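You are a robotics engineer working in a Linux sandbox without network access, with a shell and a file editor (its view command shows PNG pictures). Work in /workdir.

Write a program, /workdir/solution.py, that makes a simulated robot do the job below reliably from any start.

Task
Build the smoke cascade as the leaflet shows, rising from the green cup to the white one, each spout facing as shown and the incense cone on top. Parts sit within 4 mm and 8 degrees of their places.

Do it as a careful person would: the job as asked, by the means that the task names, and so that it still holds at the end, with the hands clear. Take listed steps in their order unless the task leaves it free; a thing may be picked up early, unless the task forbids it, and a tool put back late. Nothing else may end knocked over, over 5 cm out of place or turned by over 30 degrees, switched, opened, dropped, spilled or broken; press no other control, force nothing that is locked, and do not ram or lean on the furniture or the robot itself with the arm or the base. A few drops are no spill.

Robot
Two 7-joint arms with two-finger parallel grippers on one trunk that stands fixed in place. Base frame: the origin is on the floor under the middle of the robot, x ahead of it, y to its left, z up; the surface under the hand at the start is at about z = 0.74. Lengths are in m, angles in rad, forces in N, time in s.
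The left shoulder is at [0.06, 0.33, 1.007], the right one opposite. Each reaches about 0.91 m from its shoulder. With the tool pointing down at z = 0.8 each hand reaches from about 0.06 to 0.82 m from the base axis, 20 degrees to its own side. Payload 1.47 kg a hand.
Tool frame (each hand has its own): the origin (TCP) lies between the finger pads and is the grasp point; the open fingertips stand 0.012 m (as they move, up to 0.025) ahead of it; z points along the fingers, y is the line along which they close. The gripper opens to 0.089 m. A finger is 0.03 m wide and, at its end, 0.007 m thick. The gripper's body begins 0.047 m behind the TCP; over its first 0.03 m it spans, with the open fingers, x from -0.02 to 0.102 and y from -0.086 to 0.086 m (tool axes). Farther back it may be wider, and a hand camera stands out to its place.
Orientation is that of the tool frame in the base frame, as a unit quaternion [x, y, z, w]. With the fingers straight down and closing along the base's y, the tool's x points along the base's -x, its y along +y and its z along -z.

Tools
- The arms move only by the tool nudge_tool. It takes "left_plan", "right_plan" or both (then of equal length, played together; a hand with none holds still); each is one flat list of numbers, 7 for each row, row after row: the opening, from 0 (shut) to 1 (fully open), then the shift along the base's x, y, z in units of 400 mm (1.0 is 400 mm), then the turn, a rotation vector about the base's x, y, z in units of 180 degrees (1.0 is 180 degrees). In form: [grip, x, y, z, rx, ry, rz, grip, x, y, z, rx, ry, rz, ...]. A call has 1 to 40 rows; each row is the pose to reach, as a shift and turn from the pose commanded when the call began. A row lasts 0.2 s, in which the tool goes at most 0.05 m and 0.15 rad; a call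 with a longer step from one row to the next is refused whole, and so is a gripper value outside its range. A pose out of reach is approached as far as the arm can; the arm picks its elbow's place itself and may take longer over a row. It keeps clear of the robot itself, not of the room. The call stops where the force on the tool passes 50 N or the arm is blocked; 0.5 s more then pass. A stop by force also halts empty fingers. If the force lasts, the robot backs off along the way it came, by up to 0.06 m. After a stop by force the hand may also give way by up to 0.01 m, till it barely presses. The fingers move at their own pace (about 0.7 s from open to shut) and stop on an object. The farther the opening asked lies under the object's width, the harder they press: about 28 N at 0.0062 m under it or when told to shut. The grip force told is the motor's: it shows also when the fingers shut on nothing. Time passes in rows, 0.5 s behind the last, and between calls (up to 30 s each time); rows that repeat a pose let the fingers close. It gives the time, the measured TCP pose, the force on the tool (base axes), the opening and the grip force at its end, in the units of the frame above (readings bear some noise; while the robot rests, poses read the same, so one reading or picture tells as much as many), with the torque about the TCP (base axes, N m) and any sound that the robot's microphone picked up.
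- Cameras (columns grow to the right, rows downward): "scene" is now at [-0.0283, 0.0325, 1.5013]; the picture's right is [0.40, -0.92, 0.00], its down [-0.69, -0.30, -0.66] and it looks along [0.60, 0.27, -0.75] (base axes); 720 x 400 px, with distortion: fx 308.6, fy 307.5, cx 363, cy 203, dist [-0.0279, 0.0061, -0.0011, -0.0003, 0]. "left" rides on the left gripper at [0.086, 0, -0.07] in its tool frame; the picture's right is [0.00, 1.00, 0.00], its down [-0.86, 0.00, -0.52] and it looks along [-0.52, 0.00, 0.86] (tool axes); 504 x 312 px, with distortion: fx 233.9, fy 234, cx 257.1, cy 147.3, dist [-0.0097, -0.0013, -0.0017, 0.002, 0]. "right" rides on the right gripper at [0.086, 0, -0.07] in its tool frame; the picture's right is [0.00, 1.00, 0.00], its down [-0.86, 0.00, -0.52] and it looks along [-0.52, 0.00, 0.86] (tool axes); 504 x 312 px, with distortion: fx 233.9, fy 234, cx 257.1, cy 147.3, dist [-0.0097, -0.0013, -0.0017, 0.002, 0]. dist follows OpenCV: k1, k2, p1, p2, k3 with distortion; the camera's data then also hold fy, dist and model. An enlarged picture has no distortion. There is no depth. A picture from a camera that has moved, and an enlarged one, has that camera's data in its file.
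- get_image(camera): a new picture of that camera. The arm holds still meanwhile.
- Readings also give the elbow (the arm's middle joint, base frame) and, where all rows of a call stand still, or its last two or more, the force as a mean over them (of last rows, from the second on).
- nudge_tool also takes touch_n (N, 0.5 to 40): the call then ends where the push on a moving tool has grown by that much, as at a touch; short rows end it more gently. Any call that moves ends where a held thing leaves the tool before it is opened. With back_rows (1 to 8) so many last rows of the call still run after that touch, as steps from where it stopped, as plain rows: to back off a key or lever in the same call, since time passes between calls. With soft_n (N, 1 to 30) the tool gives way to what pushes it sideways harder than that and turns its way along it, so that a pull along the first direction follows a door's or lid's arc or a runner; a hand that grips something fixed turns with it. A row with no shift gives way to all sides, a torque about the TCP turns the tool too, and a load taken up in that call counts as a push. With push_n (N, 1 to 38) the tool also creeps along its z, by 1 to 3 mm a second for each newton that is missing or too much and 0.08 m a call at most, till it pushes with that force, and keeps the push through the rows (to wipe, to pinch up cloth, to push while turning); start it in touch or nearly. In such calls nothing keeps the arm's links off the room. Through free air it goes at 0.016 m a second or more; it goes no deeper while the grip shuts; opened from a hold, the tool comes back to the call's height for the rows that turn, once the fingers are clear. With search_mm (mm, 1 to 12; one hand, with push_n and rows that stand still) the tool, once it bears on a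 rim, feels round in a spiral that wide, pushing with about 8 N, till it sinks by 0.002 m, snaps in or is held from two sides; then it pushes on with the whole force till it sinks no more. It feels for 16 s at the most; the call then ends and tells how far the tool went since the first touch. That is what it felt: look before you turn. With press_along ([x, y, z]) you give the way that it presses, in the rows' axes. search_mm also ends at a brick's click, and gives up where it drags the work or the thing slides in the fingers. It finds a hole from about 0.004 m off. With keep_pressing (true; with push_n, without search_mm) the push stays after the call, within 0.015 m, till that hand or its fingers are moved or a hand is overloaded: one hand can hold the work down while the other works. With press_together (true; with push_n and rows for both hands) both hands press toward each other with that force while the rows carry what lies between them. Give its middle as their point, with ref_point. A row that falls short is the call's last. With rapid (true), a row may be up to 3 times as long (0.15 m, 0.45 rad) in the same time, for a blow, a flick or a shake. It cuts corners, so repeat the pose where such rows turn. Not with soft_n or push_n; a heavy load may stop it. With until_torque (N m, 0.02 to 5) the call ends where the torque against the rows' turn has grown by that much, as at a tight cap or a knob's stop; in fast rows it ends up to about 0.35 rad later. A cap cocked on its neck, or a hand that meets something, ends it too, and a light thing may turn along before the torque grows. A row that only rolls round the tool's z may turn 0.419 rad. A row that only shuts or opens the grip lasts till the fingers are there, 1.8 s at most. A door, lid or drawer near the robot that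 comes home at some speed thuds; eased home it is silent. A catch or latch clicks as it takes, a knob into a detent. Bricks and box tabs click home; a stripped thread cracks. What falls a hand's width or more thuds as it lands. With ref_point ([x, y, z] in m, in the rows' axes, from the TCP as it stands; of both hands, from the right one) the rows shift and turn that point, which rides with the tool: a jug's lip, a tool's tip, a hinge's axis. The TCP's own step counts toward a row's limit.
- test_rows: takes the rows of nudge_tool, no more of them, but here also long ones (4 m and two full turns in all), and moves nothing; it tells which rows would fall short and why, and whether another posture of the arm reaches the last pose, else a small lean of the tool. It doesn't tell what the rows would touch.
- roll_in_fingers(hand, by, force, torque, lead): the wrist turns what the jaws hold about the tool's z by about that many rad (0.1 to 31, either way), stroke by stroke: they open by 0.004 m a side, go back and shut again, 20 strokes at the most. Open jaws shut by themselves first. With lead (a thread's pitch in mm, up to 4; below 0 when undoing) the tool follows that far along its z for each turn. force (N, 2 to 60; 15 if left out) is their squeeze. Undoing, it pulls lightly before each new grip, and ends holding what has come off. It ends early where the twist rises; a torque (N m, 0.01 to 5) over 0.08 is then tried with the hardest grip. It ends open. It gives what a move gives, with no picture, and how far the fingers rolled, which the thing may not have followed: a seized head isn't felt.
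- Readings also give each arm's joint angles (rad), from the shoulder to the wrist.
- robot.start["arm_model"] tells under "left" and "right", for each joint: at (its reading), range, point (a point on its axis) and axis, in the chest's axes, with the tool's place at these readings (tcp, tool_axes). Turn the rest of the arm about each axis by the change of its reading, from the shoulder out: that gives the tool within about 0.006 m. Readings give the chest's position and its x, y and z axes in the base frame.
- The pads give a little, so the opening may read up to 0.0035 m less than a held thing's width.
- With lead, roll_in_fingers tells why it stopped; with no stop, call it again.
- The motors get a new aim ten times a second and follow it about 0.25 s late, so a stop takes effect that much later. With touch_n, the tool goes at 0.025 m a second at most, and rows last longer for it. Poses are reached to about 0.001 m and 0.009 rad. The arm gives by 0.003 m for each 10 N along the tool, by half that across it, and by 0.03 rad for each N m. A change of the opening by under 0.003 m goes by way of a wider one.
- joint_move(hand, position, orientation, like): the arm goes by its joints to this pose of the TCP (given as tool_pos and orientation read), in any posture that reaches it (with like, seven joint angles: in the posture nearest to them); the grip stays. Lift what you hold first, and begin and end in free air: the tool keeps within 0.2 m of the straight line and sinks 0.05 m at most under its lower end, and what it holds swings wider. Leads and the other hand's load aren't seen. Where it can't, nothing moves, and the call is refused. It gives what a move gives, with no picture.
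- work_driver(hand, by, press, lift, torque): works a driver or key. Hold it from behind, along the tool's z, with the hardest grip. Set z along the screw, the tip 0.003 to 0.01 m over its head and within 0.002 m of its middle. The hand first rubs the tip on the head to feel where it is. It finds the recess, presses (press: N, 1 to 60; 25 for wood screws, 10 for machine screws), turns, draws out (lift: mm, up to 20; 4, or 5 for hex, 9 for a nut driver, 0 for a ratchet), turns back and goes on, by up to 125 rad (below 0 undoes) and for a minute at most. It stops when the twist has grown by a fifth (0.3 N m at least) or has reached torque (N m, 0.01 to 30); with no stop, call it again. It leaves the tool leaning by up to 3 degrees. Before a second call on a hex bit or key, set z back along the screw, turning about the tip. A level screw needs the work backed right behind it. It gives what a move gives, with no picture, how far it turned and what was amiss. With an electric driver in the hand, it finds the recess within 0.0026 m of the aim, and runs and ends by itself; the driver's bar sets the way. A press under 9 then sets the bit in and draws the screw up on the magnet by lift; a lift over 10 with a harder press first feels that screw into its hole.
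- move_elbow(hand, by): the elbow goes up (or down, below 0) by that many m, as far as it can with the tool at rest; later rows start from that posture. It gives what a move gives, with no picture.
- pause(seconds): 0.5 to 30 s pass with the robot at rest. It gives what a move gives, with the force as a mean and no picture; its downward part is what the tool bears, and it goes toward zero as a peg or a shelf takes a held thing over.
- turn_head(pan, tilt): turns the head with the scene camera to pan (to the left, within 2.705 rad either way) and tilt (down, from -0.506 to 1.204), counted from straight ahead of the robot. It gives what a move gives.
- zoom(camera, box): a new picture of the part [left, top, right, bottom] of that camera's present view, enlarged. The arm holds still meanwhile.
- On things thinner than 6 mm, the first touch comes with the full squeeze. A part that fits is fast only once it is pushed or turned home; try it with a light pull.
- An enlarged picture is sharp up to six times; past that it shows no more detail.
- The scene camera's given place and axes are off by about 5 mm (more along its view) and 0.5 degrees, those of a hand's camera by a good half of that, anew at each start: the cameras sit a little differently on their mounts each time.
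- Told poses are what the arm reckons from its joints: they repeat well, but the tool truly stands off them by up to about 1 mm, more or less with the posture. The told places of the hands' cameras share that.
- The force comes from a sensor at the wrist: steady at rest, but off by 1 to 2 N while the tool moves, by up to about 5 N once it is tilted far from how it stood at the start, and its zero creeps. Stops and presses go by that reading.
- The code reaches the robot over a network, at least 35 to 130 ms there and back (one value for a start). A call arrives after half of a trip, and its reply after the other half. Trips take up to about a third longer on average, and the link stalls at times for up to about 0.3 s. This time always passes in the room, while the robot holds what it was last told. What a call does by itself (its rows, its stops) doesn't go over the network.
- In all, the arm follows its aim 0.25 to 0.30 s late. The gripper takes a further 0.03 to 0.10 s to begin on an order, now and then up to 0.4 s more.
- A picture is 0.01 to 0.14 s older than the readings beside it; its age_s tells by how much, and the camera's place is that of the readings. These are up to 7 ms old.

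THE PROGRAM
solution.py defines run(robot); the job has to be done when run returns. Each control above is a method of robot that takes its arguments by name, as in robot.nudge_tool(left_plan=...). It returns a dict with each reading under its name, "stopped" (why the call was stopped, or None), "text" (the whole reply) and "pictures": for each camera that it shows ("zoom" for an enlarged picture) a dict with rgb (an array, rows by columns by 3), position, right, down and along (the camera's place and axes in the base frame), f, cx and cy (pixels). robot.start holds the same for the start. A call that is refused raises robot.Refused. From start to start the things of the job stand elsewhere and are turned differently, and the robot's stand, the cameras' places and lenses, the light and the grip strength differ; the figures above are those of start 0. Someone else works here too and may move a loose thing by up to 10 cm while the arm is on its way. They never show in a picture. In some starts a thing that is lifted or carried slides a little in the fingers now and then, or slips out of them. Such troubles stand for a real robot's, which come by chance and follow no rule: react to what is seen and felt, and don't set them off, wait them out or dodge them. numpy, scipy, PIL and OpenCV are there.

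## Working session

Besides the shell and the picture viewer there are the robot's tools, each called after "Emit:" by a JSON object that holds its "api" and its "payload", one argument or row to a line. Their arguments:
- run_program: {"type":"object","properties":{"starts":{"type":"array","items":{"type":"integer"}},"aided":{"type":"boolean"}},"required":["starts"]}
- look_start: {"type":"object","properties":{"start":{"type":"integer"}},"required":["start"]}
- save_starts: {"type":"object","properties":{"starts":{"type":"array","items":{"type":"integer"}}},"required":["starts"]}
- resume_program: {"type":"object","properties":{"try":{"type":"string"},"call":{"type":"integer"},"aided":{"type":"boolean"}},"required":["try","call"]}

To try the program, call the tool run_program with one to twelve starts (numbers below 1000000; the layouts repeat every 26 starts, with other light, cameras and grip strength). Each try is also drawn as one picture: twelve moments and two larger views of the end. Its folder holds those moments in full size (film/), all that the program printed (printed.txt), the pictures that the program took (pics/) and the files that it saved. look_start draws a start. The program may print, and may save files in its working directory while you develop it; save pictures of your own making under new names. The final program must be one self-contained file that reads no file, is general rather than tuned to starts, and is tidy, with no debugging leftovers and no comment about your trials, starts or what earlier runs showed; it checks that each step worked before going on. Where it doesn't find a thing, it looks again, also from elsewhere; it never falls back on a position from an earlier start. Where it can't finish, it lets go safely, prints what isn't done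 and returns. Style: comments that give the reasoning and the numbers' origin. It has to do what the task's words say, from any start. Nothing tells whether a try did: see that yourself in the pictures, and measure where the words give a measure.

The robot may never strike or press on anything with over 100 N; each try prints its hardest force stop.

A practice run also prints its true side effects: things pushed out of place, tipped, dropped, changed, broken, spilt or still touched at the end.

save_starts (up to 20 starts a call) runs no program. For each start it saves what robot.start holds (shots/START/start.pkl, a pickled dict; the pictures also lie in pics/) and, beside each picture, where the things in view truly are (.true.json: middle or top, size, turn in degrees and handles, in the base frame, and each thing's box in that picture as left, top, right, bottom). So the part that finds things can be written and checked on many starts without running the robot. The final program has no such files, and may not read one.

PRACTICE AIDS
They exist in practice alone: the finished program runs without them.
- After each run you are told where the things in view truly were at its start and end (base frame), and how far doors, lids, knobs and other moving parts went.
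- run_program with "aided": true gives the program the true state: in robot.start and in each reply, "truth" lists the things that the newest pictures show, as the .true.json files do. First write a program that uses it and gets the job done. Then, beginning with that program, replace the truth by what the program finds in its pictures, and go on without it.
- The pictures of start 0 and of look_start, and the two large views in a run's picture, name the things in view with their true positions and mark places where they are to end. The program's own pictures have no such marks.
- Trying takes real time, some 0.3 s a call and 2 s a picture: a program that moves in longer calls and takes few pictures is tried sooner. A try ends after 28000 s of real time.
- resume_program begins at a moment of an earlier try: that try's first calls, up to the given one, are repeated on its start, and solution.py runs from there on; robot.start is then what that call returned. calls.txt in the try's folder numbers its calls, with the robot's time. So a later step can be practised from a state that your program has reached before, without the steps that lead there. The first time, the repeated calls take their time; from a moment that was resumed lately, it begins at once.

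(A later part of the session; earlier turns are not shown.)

```bash
cd /workdir/dev; cat src/c_vision.py
```

```text
# ---------------------------------------------------------------- pictures

def camera_pose(picture):
    T = pose(picture["position"])
    u, _, vt = np.linalg.svd(np.stack([picture[k] for k in ("right", "down", "along")], 1))
    T[:3, :3] = u @ vt
    return T


def box_round(camera, T, points):
    """The zoom box, of the picture's own shape, that shows the points from camera pose T."""
    size = np.array(camera["rgb"].shape[1::-1])
    q = apply(inv(T), points)
    uv = q[:, :2] / np.maximum(q[:, 2:], 0.01) * camera["f"] + [camera["cx"], camera["cy"]]
    low, high = np.clip(uv.min(0), 0, size), np.clip(uv.max(0), 0, size)
    half = size / 2 * np.clip(((high - low) / size).max(), 1 / 6, 1)
    middle = np.clip((low + high) / 2, half, size - half)
    return np.r_[middle - half, middle + half]


def sample(image, uv):
    """An image's values at pixel positions of any shape; zero outside."""
    flat = uv.astype(np.float32, copy=False).reshape(-1, uv.shape[-2], 2)
    parts = [cv2.remap(image, flat[i:i + 30000], None, cv2.INTER_LINEAR)
             for i in range(0, len(flat), 30000)]
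    return np.concatenate(parts).reshape(uv.shape[:-1] + image.shape[2:])


class View:
    """An enlarged, hence undistorted, picture and the camera's pose for it."""

    def __init__(self, picture, T):
        self.T, self.eye = T, T[:3, 3]
        self.f, self.centre = picture["f"], np.array([picture["cx"], picture["cy"]])
        self.rgb = picture["rgb"].astype(np.float32)
        self.size = np.array(self.rgb.shape[1::-1])
        self.hand = []          # (mesh, pose) of the fingers and of what they hold
        self.fields = {}

    def project(self, points):
        q = (points - self.eye) @ self.T[:3, :3]
        return q[..., :2] / np.maximum(q[..., 2:], 0.01) * self.f + self.centre

    def shows(self, points):
        uv = self.project(points)
        return ((uv > 3) & (uv < self.size - 4)).all(-1)

    def scale(self, point):
        """Pixels to the metre at that point."""
        return self.f / max((point - self.eye) @ self.T[:3, 2], 0.05)

    def field(self, blur):
        """The direction of the colour edges at that blur (px), as cos and sin of twice the
        angle: near length 1 on an edge, whether faint or strong, near 0 on a plain surface."""
        blur = 1.3 ** round(np.log(max(blur, 0.8)) / np.log(1.3))
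        if blur not in self.fields:
            image = cv2.GaussianBlur(self.rgb, (0, 0), blur)
            # So scaled, a slope reads as the step in grey levels across the edge.
            gx, gy = (cv2.Sobel(image, cv2.CV_32F, *d) * np.float32(0.3 * np.hypot(blur, 1))
                      for d in ((1, 0), (0, 1)))
            xx, yy, xy = (gx * gx).mean(2), (gy * gy).mean(2), (gx * gy).mean(2)
            faint = 2.5 + 0.025 * image.mean(2)
            self.fields[blur] = np.dstack([xx - yy, 2 * xy]) / (xx + yy + faint ** 2)[..., None]
        return self.fields[blur]


def outline(view, mesh, T, others=(), count=200):
    """Evenly spread points on the visible edges of a mesh at pose T, and the edges' normals
    in the picture. others are (mesh, pose) of things that may stand in the way."""
    eye = apply(inv(T), view.eye)
    front = (((eye - mesh.centre) * mesh.normal).sum(1) > 0)[mesh.sides]
    drawn = (front[:, 0] != front[:, 1]) | (mesh.crease & front.any(1))
    ends = mesh.V[np.vstack([mesh.edges[drawn], mesh.lines])]
    along = np.diff(view.project(apply(T, ends)), axis=1)[:, 0]
    length = np.minimum(norm(along), 2000)
    total = np.cumsum(length)
    marks = (np.arange(count) + 0.5) / count * total[-1]
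    k = np.searchsorted(total, marks)
    share = ((total[k] - marks) / length[k])[:, None]
    own = ends[k, 0] * share + ends[k, 1] * (1 - share)
    points = apply(T, own)
    seen = ~mesh.hides(eye, own)
    for other, place in others:
        back = inv(place)
        seen[seen] = ~other.hides(apply(back, view.eye), apply(back, points[seen]))
    return points[seen], unit(along[k[seen]])[:, ::-1] * [1, -1]


def agreement(view, points, normals, shifts, blur):
    """How well the picture's edges run along an outline (1 at best), for each shift of it."""
    q = ((points - view.eye) @ view.T[:3, :3]).astype(np.float32)
    d = (shifts @ view.T[:3, :3]).astype(np.float32)
    depth = np.float32(view.f) / (q[:, 2] + d[:, 2:])
    uv = np.dstack([(q[:, k] + d[:, k:k + 1]) * depth + np.float32(view.centre[k]) for k in (0, 1)])
    twice = np.stack([normals[:, 0] ** 2 - normals[:, 1] ** 2, 2 * normals.prod(1)], 1)
    # All directions get about the same say, so a stem's short ends count as much as its sides.
    weight = 1 / (1.1 + twice @ twice.mean(0))
    return sample(view.field(blur), uv).reshape(len(d), -1) @ np.float32(twice.T * weight / weight.sum()).T.ravel()


def search(view, mesh, poses, shifts, step, others=(), count=150):
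    """The agreement for every pose (rows) and shift (columns), these about step apart."""
    scores = np.zeros((len(poses), len(shifts)))
    for row, T in zip(scores, poses):
        points, normals = outline(view, mesh, T, others, count)
        if len(points) > count / 15:
            row[:] = agreement(view, points, normals, shifts, 0.4 * step * view.scale(points.mean(0)))
    return scores


def best_of(shots, poses, shifts, step):
    scores = sum(search(view, mesh, poses, shifts, step, others) for view, mesh, others in shots)
    i, j = np.unravel_index(scores.argmax(), scores.shape)
    return shifted(poses[i], shifts[j])


def nearest_edges(view, uv, normals, window):
    """The offsets (px) along the normals to the nearest clear colour edges, and their weights."""
    if "soft" not in view.fields:
        view.fields["soft"] = cv2.GaussianBlur(view.rgb, (0, 0), 0.7)
    s = np.arange(-window - 1, window + 1.01, 0.5)
    line = uv[:, None] + normals[:, None] * s[:, None]
    aside = normals[:, None, ::-1] * [1.5, -1.5]
    profile = sum(cv2.remap(view.fields["soft"], (line + k * aside).astype(np.float32), None,
                            cv2.INTER_CUBIC, borderMode=cv2.BORDER_REPLICATE) for k in (-1, 0, 1)) / 3
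    slope = norm(profile[:, 2:] - profile[:, :-2]) / np.sqrt(3)
    left, middle, right, s = slope[:, :-2], slope[:, 1:-1], slope[:, 2:], s[2:-2]
    merit = ((middle >= right) & (middle > left)) * np.minimum(middle, 10) * np.exp(-0.8 * (s / window) ** 2)
    at = np.arange(len(uv)), merit.argmax(1)
    a, b, c = left[at], middle[at], right[at]
    offset = s[at[1]] + np.clip(0.25 * (a - c) / (a - 2 * b + c - 1e-9), -0.5, 0.5)
    return offset, (merit[at] > 0) * (b > 1.5) * b * b / (b * b + 9)


def fit(shots, T, frame, slack, expected=None):
    """The pose near T that lays the outlines of shots (view, mesh, others) on the edges of
    their pictures. slack says how far it may shift along and turn about the axes of frame,
    as standard deviations from the expected pose (T, unless given)."""
    home = inv(frame) @ (T if expected is None else expected)
    for window in (1.5 * MM, 1.0 * MM, 0.7 * MM, 0.5 * MM, 0.5 * MM):
        rows = []
        for view, mesh, others in shots:
            points, normals = outline(view, mesh, T, others, 400)
            inside = view.shows(points)
            points, normals = points[inside], normals[inside]
            if len(points) < 10:
                continue
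            width = max(2.0, window * view.scale(points.mean(0)))
            uv = view.project(points)
            offset, weight = nearest_edges(view, uv, normals, width)
            lever = points - frame[:3, 3]
            moves = list(frame[:3, :3].T) + [np.cross(axis, lever) for axis in frame[:3, :3].T]
            slopes = [((view.project(points + 1e-6 * m) - uv) * normals).sum(1) * 1e6 for m in moves]
            rows.append(np.column_stack(slopes + [offset, weight, np.full(len(uv), width)]))
        if not rows:
            break
        rows = np.vstack(rows)
        J, (offset, weight, width) = rows[:, :6], rows[:, 6:].T
        gone = inv(frame) @ T @ inv(home)
        gone = np.r_[gone[:3, 3], turn_between(np.eye(4), gone)]
        hold, change = 1 / np.maximum(slack, 1e-6) ** 2, np.zeros(6)
        for round_ in range(8):     # Cauchy weights shed the edges of other things
            w = weight / (1 + (round_ > 0) * ((offset - J @ change) / (0.25 * width)) ** 2)
            change = np.linalg.solve(J.T @ (J * w[:, None]) + np.diag(hold), J.T @ (w * offset) - hold * gone)
        T = frame @ pose(change[:3], change[3:]) @ inv(frame) @ T
    return T


def match(view, mesh, T, others=()):
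    """The agreement at fine detail, and the share of the whole outline that is in sight."""
    whole = len(outline(view, mesh, T, (), 400)[0])
    points, normals = outline(view, mesh, T, others, 400)
    inside = view.shows(points)
    if inside.sum() < 10:
        return 0.0, 0.0
    blur = 0.25 * MM * view.scale(points.mean(0))
    return agreement(view, points[inside], normals[inside], np.zeros((1, 3)), blur)[0], inside.sum() / whole
```

```bash
cd /workdir/dev; cat src/d_arm.py
```

```text
# ---------------------------------------------------------------- the arms

WIDEST = 0.0888                 # the gripper's full opening
PLAY = 0.005                    # each finger's distance from a part on the way down to it
LET_GO = 0.003                  # and on leaving it in the cascade, where room is short
SQUEEZE = 0.005                 # asked under a part's width: about 20 N
DOWN = pose(turn=(0, np.pi, 0))
MOUNT = pose((0.086, 0, -0.0703), (0, -31.13 * DEG, 0)) @ pose(turn=(0, 0, np.pi / 2))


class Trouble(Exception):
    """A step did not work; the message says what was seen or felt."""


def tool_at(point, yaw, tilt=0.0):
    """A tool pose with the fingers down. They point away from the camera's side by tilt,
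    and at yaw 0 the camera rides on the robot's side."""
    return pose(point, (0, 0, yaw)) @ pose(turn=(0, -tilt, 0)) @ DOWN


def pinch(point, yaw, tilt, width, offset, depth):
    """Such a pose that has the point between the pads, offset from their middle and at depth
    from the fingertips."""
    return tool_at(point, yaw, tilt) @ pose((offset, 0, depth - fingertip(width)))


def hull(narrow, wide):
    """Boxes in the tool frame (low and high corners; y for one side) that hold the gripper
    at all openings from narrow to wide. The sizes are from side views of it."""
    y0, y1, tip = narrow / 2 / MM, wide / 2 / MM, fingertip(narrow) / MM
    boxes = np.array([(-15.5, 15.5, y0, y1 + 7, tip - 40, tip),         # plate
                      (-8, 8, y0, y1 + 14, tip - 50, tip - 8),          # its backing
                      (-15, 15, y0, y1 + 20, -60, tip - 36),            # the linkage, in steps
                      (-15, 15, y0, y1 + 34, -80, tip - 46),
                      (-10, 10, y0, y1 + 53, -90, tip - 53),
                      (-25, 35, -55, 55, -100, -43),                    # body
                      (-42, 42, -55, 55, -250, -100),                   # body and wrist
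                      (-60, -30, -20, 20, -122, -82),                   # plug
                      (70, 115, -16, 16, -102, -62),                    # camera
                      (35, 85, -6, 6, -130, -88)]) * MM                 # its strut
    return boxes[:, 0::2], boxes[:, 1::2]


def lowest(T, boxes):
    """The height over the table of boxes at pose T (mirrored in y)."""
    middle, half = (boxes[1] + boxes[0]) / 2, (boxes[1] - boxes[0]) / 2
    mirrored = middle @ T[2, :3] - 2 * np.maximum(middle[:, 1] * T[2, 1], 0)
    return (mirrored - half @ np.abs(T[2, :3])).min() + T[2, 3] - TABLE


def gap(T, boxes, cloud):
    """The least distance from such boxes to the points of a cloud, each less its doubt
    (the fourth column), and their height over the table."""
    middle, half, height = (boxes[1] + boxes[0]) / 2, (boxes[1] - boxes[0]) / 2, lowest(T, boxes)
    near = cloud[cloud[:, 2] + cloud[:, 3] > TABLE + height - 0.03]
    x, y, z = apply(inv(T), near[:, :3]).T
    least = min(np.min(np.maximum(np.maximum(abs(x - m[0]) - h[0], abs(abs(y) - m[1]) - h[1]),
                                  abs(z - m[2]) - h[2]) - near[:, 3], initial=0.03)
                for m, h in zip(middle, half))
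    return least, height


def hand_gap(T, narrow, wide, cloud):
    """The same for the gripper. Past 35 degrees of tilt the wrist joints come low too."""
    gaps = [gap(T, hull(narrow, wide), cloud)]
    if T[2, 2] > -np.cos(35 * DEG):
        gaps.append(gap(T, np.array([[(-0.12, -0.12, -0.32)], [(0.12, 0.12, -0.19)]]), cloud))
    return np.min(gaps, 0)


class Arm:
    def __init__(self, robot, side):
        self.robot, self.side, self.reply = robot, side, robot.start
        self.sign = 1 if side == "left" else -1
        self.shoulder = np.array([0.06, 0.33 * self.sign, 1.007])
        self.rest = tool_at((0.26, 0.52 * self.sign, 1.09), 0.76 * self.sign + np.pi)
        self.mount = MOUNT          # the camera's true place on the tool, once measured
        self.offset = np.zeros(3)   # between the tool's place by the camera and by the readings
        self.aim = self.measured()  # the commanded pose, from which rows are counted
        self.opening = self.width()
        self.load, self.grip = None, None       # the held part and its pose in the tool frame

    def reading(self, name):
        return self.reply[f"{self.side}_{name}"]

    def width(self):
        return self.reading("width")

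    def squeezes(self):
        """Empty fingers get to the opening that was asked, and then the motor rests."""
        return self.reading("gripper_force") > 3 and self.width() > self.opening + 0.8 * MM

    def measured(self):
        return pose(self.reading("tool_pos") + self.offset,
                    Rotation.from_quat(self.reading("orientation")).as_rotvec())

    def posture(self, T):
        """The reach left at pose T, and the last joint's turn there (0 with the camera on
        the far side). From the arm's model: the wrist lies 0.247 m behind the TCP and
        0.076 m off the tool's axis, and at most 0.649 m from the shoulder."""
        z = T[:3, 2]
        span = T[:3, 3] - 0.247 * z - self.shoulder
        out = unit(span - (span @ z) * z)
        reach = norm(span - 0.076 * out)
        return min(0.649 - reach, reach - 0.2), np.arctan2(-out @ T[:3, 1], out @ T[:3, 0])

    def reaches(self, T):
        """The last joint stops at 3.05 rad; the rest of that is for the elbow's own drift."""
        reach, roll = self.posture(T)
        return reach > 0.01 and abs(roll) < 2.7

    def room(self, T, cloud):
        """The gap of the hand and its load to the things at pose T, and to the table."""
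        gaps = [hand_gap(T, self.width(), self.width(), cloud)]
        if self.load:
            gaps.append(gap(T @ self.grip, (self.load.corners[:1], self.load.corners[-1:]), cloud))
        return np.min(gaps, 0)

    def line(self, A, B, step=0.04, turn_step=0.13):
        """Poses on the straight way from A to B, turning the way round that the wrist can."""
        def parts(T):
            lean = swing(-UP, T[:3, 2])
            bearing = np.arctan2(*(T[:3, 3] - self.shoulder)[1::-1])
            roll = self.posture(T)[1]
            if abs(roll) > 2.7:     # near half a turn only the joint's reading tells which way round
                joint = -self.sign * self.reading("joint angles")[6]
                roll = joint + wrap(roll - joint)
            return lean, yaw_of(pose(turn=-lean) @ T @ DOWN), bearing - roll
        (lean0, yaw0, free0), (lean1, yaw1, free1) = parts(A), parts(B)
        turn = free1 - free0 + wrap(yaw1 - yaw0 - free1 + free0)
        way = B[:3, 3] - A[:3, 3]
        n = int(max(norm(way) / step, np.hypot(turn, norm(lean1 - lean0)) / turn_step)) + 1
        return [pose(A[:3, 3] + way * t, lean0 + (lean1 - lean0) * t) @ upright(0, 0, 0, yaw0 + turn * t) @ DOWN
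                for t in np.arange(1, n + 1) / n]

    def rows(self, poses):
        grip = np.clip(self.opening / WIDEST, 0, 1)
        return {f"{self.side}_plan": [float(x) for T in poses for x in
                                      (grip, *(T - self.aim)[:3, 3] / 0.4, *turn_between(self.aim, T) / np.pi)]}

    def move(self, T, step=0.04):
        """Straight to T through free air; the last row is repeated to let the arm settle."""
        poses = self.line(self.aim, T, step) + [T]
        for i in range(0, len(poses), 40):
            self.reply = self.robot.nudge_tool(**self.rows(poses[i:i + 40]))
            self.aim, at = poses[i:i + 40][-1], self.measured()
            why = self.reply["stopped"]
            if why or norm((at - self.aim)[:3, 3]) > 5 * MM or norm(turn_between(at, self.aim)) > 0.05:
                self.reply = self.robot.pause(seconds=1)
                self.aim = self.measured()
                if self.load:       # a stop for a lost load comes half a second late
                    back = (poses[0] - self.aim)[:3, 3]
                    self.load.last = self.load.middle(self.aim @ self.grip) + unit(back) * min(norm(back), 0.1)
                raise Trouble(f"the {self.side} arm: {why or 'it fell short'}")
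            if self.load:
                self.load.last = self.load.middle(self.aim @ self.grip)

    def can_follow(self, stops):
        """Asks the robot whether it can go from stop to stop without falling short."""
        poses = [T for A, B in zip([self.aim] + stops, stops) for T in self.line(A, B, 0.15, 0.5)]
        return "fall short" not in self.robot.test_rows(**self.rows(poses[:40]))["text"]

    def ready(self):
        """Goes by its joints to a pose high before the shoulder, with the upper arm straight
        up. On straight ways the elbow wanders, till the first joint may meet its stop."""
        self.reply = self.robot.joint_move(hand=self.side, position=[0.53, 0.33 * self.sign, 1.07],
                                           orientation=[1, 0, 0, 0], like=[0, 0, 0, 1.78, 0, 1.4, 0])
        self.aim = self.measured()

    def lower(self, depth, force):
        """Down by depth or until something pushes back by force; returns what is left of depth."""
        T = shifted(self.aim, -UP * depth)
        self.reply = self.robot.nudge_tool(**self.rows(self.line(self.aim, T, 3 * MM)[-40:]), touch_n=force)
        at = self.measured()
        self.aim = shifted(T, UP * (at[2, 3] - T[2, 3])) if self.reply["stopped"] else T
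        return at[2, 3] - T[2, 3]

    def ease(self, height, zero):
        """Feels its way straight up or down to a height of the TCP, and returns how far it
        stayed short. Aiming 2.5 mm ahead pushes with 4 to 5 N. The hand gives way to side
        forces (counted from zero) at about the arm's own stiffness, and where it sticks it
        rocks a little to each side, as one does with a tight peg."""
        way, stalls = np.sign(height - self.aim[2, 3]), 0
        left = (height - self.measured()[2, 3]) * way
        while left > -2.5 * MM * (way < 0) and stalls < (5 if left > 1.5 * MM else 1):
            side = (self.reading("wrist_force") - zero) * [1, 1, 0]
            rock = np.array([(0, 0, 0), (0, 0, 0), (1, 0, 0), (-1.5, 1, 0), (0.5, -2, 0)][stalls]) * 0.7 * MM
            T = shifted(self.aim, side * 0.3 * MM * (norm(side) > 0.4) + rock)
            T[2, 3] = height + way * (2.5 * MM - left)
            self.move(T)
            before, left = left, (height - self.measured()[2, 3]) * way
            stalls = stalls + 1 if before - left < 0.6 * MM else 0
        return left

    def open_to(self, width):
        self.opening = min(width, WIDEST)
        self.reply = self.robot.nudge_tool(**self.rows([self.aim] * 2))

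    def zoom(self, box):
        """A picture from the hand. Its camera data are finer than the tool's readings, so
        the tool's pose is taken from them."""
        picture = self.robot.zoom(camera=self.side, box=[float(b) for b in box])["pictures"]["zoom"]
        self.aim = camera_pose(picture) @ inv(MOUNT)
        self.offset = self.aim[:3, 3] - self.reading("tool_pos")
        view = View(picture, self.aim @ self.mount)
        view.hand = [(finger_mesh(self.width(), linkage=True), self.aim)]
        if self.load:
            view.hand.append((self.load.mesh, self.aim @ self.grip))
        return view

    def look(self, points):
        return self.zoom(box_round(self.robot.start["pictures"][self.side], self.aim @ self.mount, points))

    def calibrate(self):
        """Measures how the camera sits on its mount from the fingers at three openings."""
        shots = []
        for width in (0.014, 0.04, 0.066):
            self.open_to(width)
            view = self.look(grid((-0.02, 0.02), (-0.05, 0.05), (-0.005, 0.026)) @ self.aim[:3, :3].T + self.aim[:3, 3])
            view.T, view.eye = MOUNT, MOUNT[:3, 3]
            shots.append((view, finger_mesh(self.width()), ()))
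        shifts = grid(*[np.arange(-13, 14) * MM] * 3)
        T = best_of(shots, [np.eye(4)], shifts, MM)
        # The spread is that which the robot's description gives for the mount, or a little more.
        T = fit(shots, T, MOUNT, np.r_[[5 * MM] * 3, [0.3 * DEG] * 3], np.eye(4))
        good = np.mean([match(view, mesh, T)[0] for view, mesh, _ in shots]) > 0.35
        if good:
            self.mount = inv(T) @ MOUNT
        return good
```

```bash
cd /workdir/dev; cat src/e_bench.py
```

```text
# ---------------------------------------------------------------- the things on the table

GOOD = 0.4          # a match above this is the thing: true ones reach 0.5 to 0.9, chance ones 0.2
SURE = 0.6          # a part's shadow can pass for it with up to 0.5
ROUGH = 0.02        # the doubt after a search: the scene camera's half degree, and its mount


class Thing:
    """period is the turn after which it looks the same (0 if it is round); step (mm) and turns
    are the spacing and the number of yaws of the search for it; for tint see tint()."""

    def __init__(self, name, mesh, period, step, turns, tint, spacing=2.5 * MM):
        self.name, self.mesh, self.period, self.tint = name, mesh, period, np.array(tint)
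        self.step, self.yaws = step * MM, np.arange(turns) * period / turns
        self.skin = mesh.cloud(spacing)
        self.corners = grid(*zip(mesh.V.min(0), mesh.V.max(0)))
        self.radius = norm(self.corners - self.corners.mean(0)).max()
        self.height = mesh.V[:, 2].max()
        self.pose = None            # None while it is not known, or in a hand
        self.last = None            # where its middle was last known to be
        self.doubt = 0.0            # how far off the pose may be
        self.on = None              # the thing that carries it

    def middle(self, T=None):
        return apply(self.pose if T is None else T, UP * self.height / 2)

    def top(self, T=None):
        """The top of its axis while it stands, else its middle."""
        T = self.pose if T is None else T
        return apply(T, UP * self.height) if T[2, 2] > 0.9 else self.middle(T)

    def laid(self, T):
        """T raised or lowered so that the thing touches the table."""
        return shifted(T, UP * (TABLE - apply(T, self.mesh.V)[:, 2].min()))

    def base(self):
        """The thing on the table that carries this one, else itself."""
        return self.on.base() if self.on else self

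    def spins(self):
        """The turns about its own axis that make no difference."""
        return [upright(0, 0, 0, a) for a in np.arange(0, 6.28, self.period or np.pi / 8)]


class Part(Thing):
    def fits(self, support, seat, entry):
        """It belongs at pose seat in the support's frame, which it enters by entry (mm)."""
        self.support, self.seat, self.entry = support, seat, entry * MM

    def held_at(self, width, yaws, heights, offsets):
        """The holds to choose from, as (cost, tool pose in the part's frame), best first.
        The axis at one of the heights (mm) meets the pads 5 mm from the fingertips and one of
        the offsets (mm) from their middle. The tool tilts about the closing line only, since
        the pads would turn the part at any other tilt."""
        self.width, self.holds = width * MM, []
        for yaw, (rank, z), offset, tilt in itertools.product(
                yaws, enumerate(heights), offsets, (0, 8, -8, 16, -16, 24, -24, 33, -33)):
            T = pinch(UP * z * MM, yaw, tilt * DEG, self.width, offset * MM, 5 * MM)
            self.holds.append((abs(tilt) / 10 + abs(offset) / 8 + rank, T))
        self.holds.sort(key=lambda hold: hold[0])

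    def when_fallen(self, bands, rights):
        """A fallen part is taken by one of the bands (from, to; mm along its axis). Let go at
        a lean of up to rights (degrees, about half its tipping angle) it ends on its foot."""
        self.bands, self.rights = np.array(bands) * MM, rights

    def lies(self):
        """Ways to lie on the table with the middle over the origin, close enough for a search."""
        apart = min(0.5, 2 * self.step / max(self.height, self.width) * 2)
        for lean in np.arange(0, 91 if self.period == np.pi / 2 else 181, 30) * DEG:
            for yaw in np.linspace(0, 2 * np.pi, int(2 * np.pi * np.sin(lean) / apart) + 1, False):
                T = upright(0, 0, 0, yaw) @ pose(turn=(0, -lean, 0))
                yield self.laid(shifted(T, -self.middle(T)))

    def turns(self):
        """Ways to take the fallen part and turn it about the level closing line, as (cost, its
        pose, hold, width, its pose after the turn). The tool tilts by up to 48 degrees at either
        end, so one turn stands up a part that lies; one that is upside down is first laid on
        its side, and one that can't be reached for a turn is only moved."""
        is_stem, steep = self.period == np.pi / 2, abs(self.pose[2, 2]) > 0.94
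        ends = {(abs(lean) / 4, lean) for lean in self.rights * np.linspace(-1, 1, 5)}
        if lean_of(self.pose) > 105 * DEG:
            ends |= {(20 + abs(lean) / 10, lean) for lean in (-100, -85, 85, 100)}
        pads = sorted((abs(offset) / 6 + (12 - depth) / 4, offset * MM, depth * MM)
                      for offset in (0, 6, -6, 10, -10, 12.5, -12.5) for depth in (12, 7, 4))
        axis = self.pose[:, 0 if steep else 2]
        yaws = np.arctan2(axis[1], axis[0]) + np.arange(0, 6.28, np.pi / ((2 if is_stem else 8) if steep else 1))
        starts = [self.pose] + [self.pose @ pose(UP * self.height, (np.pi, 0, 0))] * is_stem
        for start, yaw, (low, high) in itertools.product(starts, yaws, self.bands):
            ahead, aside = upright(0, 0, 0, yaw)[:3, :2].T
            own = np.column_stack([apply(start, self.skin), np.zeros(len(self.skin))])
            centre = apply(start, UP * (low + high) / 2)
            across = (own[(self.skin[:, 2] > low) & (self.skin[:, 2] < high), :3] - centre) @ aside
            centre, width = centre + aside * (across.max() + across.min()) / 2, np.ptp(across)
            slant, boxes = np.arctan2(start[:3, 2] @ ahead, start[2, 2]), hull(width, width + 2 * PLAY)
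            for tilt, (cost, lean) in itertools.product(np.arange(-48, 49, 6) * DEG, ends | {(45, slant / DEG)}):
                last = tilt + wrap(slant - lean * DEG)
                cost += (tilt ** 2 + last ** 2) * 2 - 100 * (centre[2] - TABLE)
                for pad, offset, depth in pads if abs(last) < 48.5 * DEG else ():
                    T = pinch(centre, yaw, tilt, width, offset, depth)
                    if lowest(T, boxes) > MM:
                        hold = inv(start) @ T
                        end = self.laid(tool_at((0, 0, 0), 0, last) @ inv(hold))
                        if lowest(end @ hold, boxes) > MM and gap(T, boxes, own)[0] > -1.2 * MM:
                            yield cost + pad, start, hold, width, end
                            break

    def goal(self):
        T = self.support.pose @ self.seat
        return upright(*T[:3, 3], yaw_of(T))

    def at_goal(self):
        """With some of the 4 mm and 8 degrees that are allowed to spare."""
        off = inv(self.goal()) @ self.pose
        turn = abs(wrap(yaw_of(off), self.period)) if self.period else 0
        return norm(self.middle() - self.middle(self.goal())) < 3 * MM and max(turn, lean_of(off)) < 6 * DEG


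def level_grid(reach, step):
    steps = np.arange(-round(reach / step), round(reach / step) + 1) * step
    return grid(steps, steps, [0.0])


def colour(view, points):
    """The median colour at those points, as logarithms of red, green and blue."""
    points = points[view.shows(points)]
    return np.log(np.median(sample(view.rgb, view.project(points)), 0) + 5) if len(points) else np.zeros(3)


def in_sight(eye, points, blockers):
    seen = np.ones(len(points), bool)
    for mesh, T in blockers:
        seen &= ~mesh.hides(apply(inv(T), eye), apply(inv(T), points))
    return seen


def tint(view, thing, T, blockers):
    """Brightness, redness and blueness of a thing at pose T against the table round it,
    which takes out the light and the camera's cast."""
    points = apply(T, thing.skin[::len(thing.skin) // 80 + 1])
    rings = np.vstack([circle(1, 0) * (thing.radius + out) for out in (0.02, 0.05, 0.09, 0.13)])
    rings += [*thing.middle(T)[:2], TABLE]
    r, g, b = (colour(view, points[in_sight(view.eye, points, [(thing.mesh, T), *blockers])])
               - colour(view, rings[in_sight(view.eye, rings, blockers) & view.shows(rings)][:32]))
    return np.array([g, r - g, b - g])


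class Bench:
    """What stands where, and how that is read from pictures."""

    def __init__(self):
        self.basin = Thing("basin", basin_mesh(), 2 * np.pi, 6, 24, (-1.1, 0.04, -0.05))
        self.leaflet = Thing("leaflet", leaflet_mesh(), 2 * np.pi, 10, 120, (-0.1, 0.02, -0.02), 6 * MM)
        self.holder = Thing("stem holder", holder_mesh(), np.pi, 6, 45, (-0.5, 0.2, -0.3))
        self.parts = []             # in the leaflet's order
        tints = (-0.57, -0.27, -0.31), (-0.4, 0.19, -0.63), (-0.83, -0.24, 0.32), (-0.2, 0.03, -0.07)
        for (name, length, (x, y), glaze, R, spout), cup_tint in zip(TIERS, tints):
            stem = Part(f"{name} stem", stem_mesh(length), np.pi / 2, 3, 4, (-1.1, 0.3, -0.25))
            stem.fits(self.basin, upright(x * MM, y * MM, STEM_FOOT * MM), SOCKET_TOP - STEM_FOOT)
            stem.held_at(12, [0], (length - 10, length - 6), (0, 5, -5, 8, -8))
            stem.when_fallen([(length - 18, length - 2), (length / 2 - 8, length / 2 + 8)], 0)
            cup = Part(f"{glaze} cup", cup_mesh(R), 2 * np.pi, 3.5, 8, cup_tint)
            cup.fits(stem, upright(0, 0, (length - CUP_DEPTH) * MM, spout), CUP_DEPTH)
            # The pads lie on the flats between two scallops, as far from the spout as can be.
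            cup.held_at(1.9 * R, np.array([1, -1, 7, 9]) * np.pi / 8, (24,), (0,))
            cup.when_fallen([(21, 32), (0, 10)], 16)
            self.parts += [stem, cup]
        self.stems, self.cups = self.parts[0::2], self.parts[1::2]
        collar = Part("collar", collar_mesh(), 0, 2.5, 1, (-0.57, 0.2, -0.7))
        collar.fits(cup, pose((0, 0, COLLAR_SEAT * MM)), CUP_RIM - COLLAR_SEAT)
        collar.held_at(24, [0], (24, 26), (0, 5, -5, 8, -8))
        collar.when_fallen([(15, 27), (0, 8)], 16)
        cone = Part("incense cone", cone_mesh(), 0, 2.5, 1, (-1.0, 0.45, -0.42))
        cone.fits(collar, pose((0, 0, POCKET_FLOOR * MM)), COLLAR_TOP - POCKET_FLOOR)
        cone.held_at(15, [0], (14.5, 16.5), (0, 5, -5, 8, -8))
        cone.when_fallen([(4, 17)], 12)
        self.parts += [collar, cone]
        self.things = [self.basin, self.leaflet, self.holder, *self.parts]

    def known(self, but=()):
        return [t for t in self.things if t.pose is not None and t not in but]

    def family(self, thing):
        """The thing and all that it carries."""
        return [thing] + [t for other in self.things if other.on is thing for t in self.family(other)]

    def set(self, thing, T, doubt):
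        """A new pose for a thing; all that is put together with it goes along."""
        for other in self.family(thing.base()):
            if other is not thing:
                other.pose, other.doubt = T @ inv(thing.pose) @ other.pose, doubt
        thing.pose, thing.doubt, thing.last = T, doubt, thing.middle(T)

    def cloud(self, but=()):
        """Points on all known things, with the doubt as a fourth column."""
        clouds = [np.column_stack([apply(t.pose, t.skin), np.full(len(t.skin), t.doubt)]) for t in self.known(but)]
        return np.vstack(clouds + [np.zeros((0, 4))])

    def blockers(self, view, thing, T):
        """The meshes, with their poses, that may hide some of a thing at pose T."""
        ray, found, family = thing.middle(T) - view.eye, list(view.hand), self.family(thing.base())
        for other in self.known([thing]):
            place = T @ inv(thing.pose) @ other.pose if other in family else other.pose
            to = other.middle(place) - view.eye
            if norm(to - ray * np.clip(to @ ray / (ray @ ray), 0, 1)) < thing.radius + other.radius:
                found.append((other.mesh, place))
        return found

    def shots(self, view, thing, T):
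        """What fit() needs for a thing at pose T. All that is put together with it counts as
        one body, so that a dark stem's end is placed by the whole basin."""
        shots = [(view, thing.mesh, self.blockers(view, thing, T))]
        for other in self.family(thing.base()):
            if other is not thing:
                place = inv(thing.pose) @ other.pose
                if view.shows(apply(T @ place, other.skin[::10])).any():
                    shots.append((view, other.mesh.moved(place), self.blockers(view, other, T @ place)))
        return shots

    def settle(self, view, thing, T, reach, turn):
        """The best pose on the same level within reach and turn of T, its match, and the
        share of it that is in sight."""
        base = thing.base()
        if not base.period and abs(T[2, 2]) > 0.9:
            turn = 0
        finest = max(0.8 * MM, 1 / view.scale(thing.middle(T)))
        expected, slack = T, np.array([reach, reach, 0, 0, 0, turn / 4])
        while True:
            step = max(reach / 9, finest)
            n = int(np.ceil(turn * base.radius / step / 2))
            poses = [turned(T, UP * turn * k / max(n, 1), thing.top(T)) for k in range(-n, n + 1)]
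            T = best_of(self.shots(view, thing, T), poses, level_grid(reach, step), step)
            if step == finest:
                break
            reach, turn = 1.5 * step, min(turn, 3 * step / base.radius)
        fits = []
        for start in (T, expected) if norm((T - expected)[:3, 3]) < 5 * MM else (T,):
            shots = self.shots(view, thing, start)
            T = fit(shots, start, pose(thing.top(start)), slack, expected)
            matches = np.array([match(view, mesh, T, others) for _, mesh, others in shots])
            fits.append((matches.prod(1).sum(), T, *matches[0]))
        return max(fits, key=lambda f: f[0])[1:]

    def faced(self, view, thing, T):
        """T, or the look-alike of it that the picture favours; None if the picture can't tell.
        The basin's sockets stand the same after half a turn, but for their colours; a cup is
        the same after an eighth of a turn, but for its spout."""
        others = self.blockers(view, thing, T)
        if thing is self.basin:
            rims = [apply(T, circle(11.5, SOCKET_TOP, 16, *tier[2]) * MM) for tier in TIERS[1:3]]
            r, _, b = np.subtract(*[colour(view, rim[in_sight(view.eye, rim, others)]) for rim in rims])
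            if r - b < -0.3:        # the yellow socket's place is bluer than the blue one's
                return self.settle(view, thing, T @ upright(0, 8 * MM, 0, np.pi), 3 * MM, DEG)[0]
            return T if r - b > 0.3 or len(self.family(thing)) > 1 else None
        if thing in self.cups and T[2, 2] > 0.9:
            poses = [T @ upright(0, 0, 0, k * np.pi / 4) for k in range(8)]
            scores = []
            for P in poses:
                points, normals = outline(view, thing.mesh, P, others, 800)
                spout = (apply(inv(P), points)[:, 0] > thing.corners[:, 1].max() + MM) & view.shows(points)
                scores.append(spout.sum() > 8 and agreement(view, points[spout], normals[spout], np.zeros((1, 3)),
                                                            0.4 * MM * view.scale(T[:3, 3]))[0])
            second, first = np.argsort(scores)[-2:]
            return poses[first] if scores[first] > max(scores[second] + 0.15, 0.3) else None
        return T

    def track(self, view, thing, need=GOOD):
        """Brings a thing's pose up to date from a hand's picture; False if it isn't seen there."""
        rough = thing.doubt > 5 * MM
        turn = min(0.6, max(3 * thing.doubt, 4 * MM) / thing.base().radius)
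        T, score, share = self.settle(view, thing, thing.pose, max(1.5 * thing.doubt, 4 * MM), turn)
        if score < SURE and not rough:      # it may have been nudged
            wider = self.settle(view, thing, thing.pose, 0.025, 3 * turn)
            if wider[1] > max(score + 0.15, SURE) and wider[2] > 0.8 * share:
                T, score, share = wider
        if score < need or share < (0.25 if rough and thing is not self.leaflet else 0.1):
            return False
        if rough:
            T = self.faced(view, thing, T)
        if T is not None:
            self.set(thing, T, max(0.5 * MM, 1.5 / view.scale(thing.middle(T))))
        return T is not None

    def tumble(self, views, part, T):
        """The best pose near T of a part that may lie any way, and its match. One picture
        doesn't tell its height, so then it is kept on the table."""
        def shots(T):
            return [(view, part.mesh, self.blockers(view, part, T)) for view in views]

        def better(T, turns, step):
            poses = [turned(T, T[:3, :3] @ turn, part.middle(T)) for turn in turns]
            steps = np.arange(-2, 3) * step
            if len(views) == 1:
                return best_of(shots(T), [part.laid(P) for P in poses], grid(steps, steps, [0]), step)
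            return best_of(shots(T), poses, grid(steps, steps, steps), step)

        for step, turn in ((2.5 * MM, 0.2), (1.8 * MM, 0.12), (1.2 * MM, 0.06), (0.8 * MM, 0.03)):
            T = better(T, grid((-turn, 0, turn), (-turn, 0, turn), [0]), step)
            if part.period and step > MM:
                T = better(T, grid([0], [0], np.arange(0, part.period, np.pi / 16)), step)
        slack = np.r_[3 * MM, 3 * MM, 3 * MM * (len(views) > 1), [3 * DEG] * 3]
        T = fit(shots(T), T, pose(part.middle(T)), slack)
        matches = np.array([match(view, mesh, T, others) for view, mesh, others in shots(T)])
        return T, (matches[:, 0] * np.minimum(matches[:, 1] / 0.6, 1)).mean()

    def pin_down(self, views, part):
        """Places a part, which is roughly found, from two close pictures."""
        middle, step = part.middle(), 3.5 * MM
        poses = [shifted(T, middle * [1, 1, 0]) for T in part.lies()]
        across = np.arange(-6, 7) * step
        shifts = grid(across, across, np.arange(11) * step)
        scores = sum(search(view, part.mesh, poses, shifts, step, self.blockers(view, part, part.pose), 100)
                     for view in views)
        starts = [shifted(poses[k], shifts[scores[k].argmax()]) for k in np.argsort(-scores.max(1))[:5]]
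        T, score = max((self.tumble(views, part, T) for T in [part.pose] + starts), key=lambda fit: fit[1])
        if part in self.stems and T[2, 2] < 0:      # its ends are alike
            T = T @ pose(UP * part.height, (np.pi, 0, 0))
        if lean_of(T) < 5 * DEG:
            T = upright(*(part.middle(T) - UP * part.height / 2), yaw_of(T))
        # Two pictures give the height to about 4 mm; the table, or the basin's floor, does better.
        in_basin = norm((part.middle(T) - self.basin.middle())[:2]) < 0.085
        rests = shifted(part.laid(T), UP * BASIN_FLOOR * MM * in_basin)
        if score > SURE:
            self.set(part, rests if abs(T[2, 3] - rests[2, 3]) < 6 * MM else T, MM)
        return score > SURE

    def candidates(self, view, thing, poses, centre, reach):
        """Those poses, shifted to within reach of centre, where the picture's edges suit the
        thing, best first."""
        cells = level_grid(reach, thing.step) + [*centre[:2], 0]
        cells = cells[view.shows(cells + UP * (TABLE + 0.015)) & (norm((cells - centre)[:, :2]) < reach)]
        # Within a tile the thing is seen from nearly the same side, so one outline will do.
        tiles = np.round(cells[:, :2] / (0.4 * (view.eye[2] - TABLE))) @ [1, 1000]
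        best, which = np.zeros(len(cells)), np.zeros(len(cells), int)
        for tile in (tiles == k for k in np.unique(tiles)):
            middle = cells[tile].mean(0)
            scores = search(view, thing.mesh, [shifted(T, middle) for T in poses], cells[tile] - middle,
                            thing.step, count=100)
            best[tile], which[tile] = scores.max(0), scores.argmax(0)
        while len(best) and best.max() > 0.25:
            k = best.argmax()
            yield shifted(poses[which[k]], cells[k])
            best[norm(cells - cells[k]) < min(0.5 * thing.radius, 0.02 if thing in self.parts else 1)] = 0

    def find(self, views, thing, centre, reach, fallen=False):
        """Searches the table in these pictures for a thing, by its edges and its colour."""
        poses = list(thing.lies()) if fallen else [upright(0, 0, TABLE, yaw) for yaw in thing.yaws]
        if thing is self.leaflet:           # it faces the robot
            poses = [T for T in poses if T[:2, 0] @ unit(centre[:2]) > 0.6]
        elif thing.pose is not None and not fallen:     # pushed aside, it isn't turned half round
            poses = [T @ spin for T in poses for spin in thing.spins() if (T @ spin)[:, 0] @ thing.pose[:, 0] > 0.2]
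        found = []
        for view in views:
            for T in itertools.islice(self.candidates(view, thing, poses, centre, reach), 40 if fallen else 15):
                others = self.blockers(view, thing, T)
                if (abs(tint(view, thing, T, others) - thing.tint) > np.array([0.7, 0.17, 0.25]) * (1 + 0.4 * fallen)).any() \
                        or not in_sight(view.eye, thing.middle(T)[None], others)[0]:
                    continue
                if fallen:
                    T, score = self.tumble([view], thing, T)
                else:
                    T, score, share = self.settle(view, thing, T, 1.5 * thing.step, thing.period / len(thing.yaws))
                    score *= min(share / 0.7, 1)
                found.append((score, T, view))
                if score > SURE:
                    break
        score, T, view = max(found, key=lambda f: f[0], default=(0, None, None))
        if score > GOOD:
            faced = None if fallen else self.faced(view, thing, T)
            self.set(thing, T if faced is None else faced, ROUGH)
        return score > GOOD

    def sort_stems(self, view):
        """Tells from a picture of the holder which stem stands in which of its holes."""
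        holes = [self.holder.pose @ pose((x * MM, 0, STEM_FOOT * MM)) for x in SLOTS]
        scores = np.zeros((4, 4))
        for (i, stem), (j, hole) in itertools.product(enumerate(self.stems), enumerate(holes)):
            points, normals = outline(view, stem.mesh, hole, count=400)
            end = points[:, 2] > stem.top(hole)[2] - 6 * MM
            scores[i, j] = agreement(view, points[end], normals[end], level_grid(3 * MM, MM),
                                     0.5 * MM * view.scale(hole[:3, 3])).max()
        order = max(itertools.permutations(range(4)), key=lambda order: scores[range(4), order].sum())
        for stem, j in zip(self.stems, order):
            stem.pose, stem.doubt, stem.on = holes[j], self.holder.doubt, self.holder
        return scores[range(4), order].min() > 0.3
```

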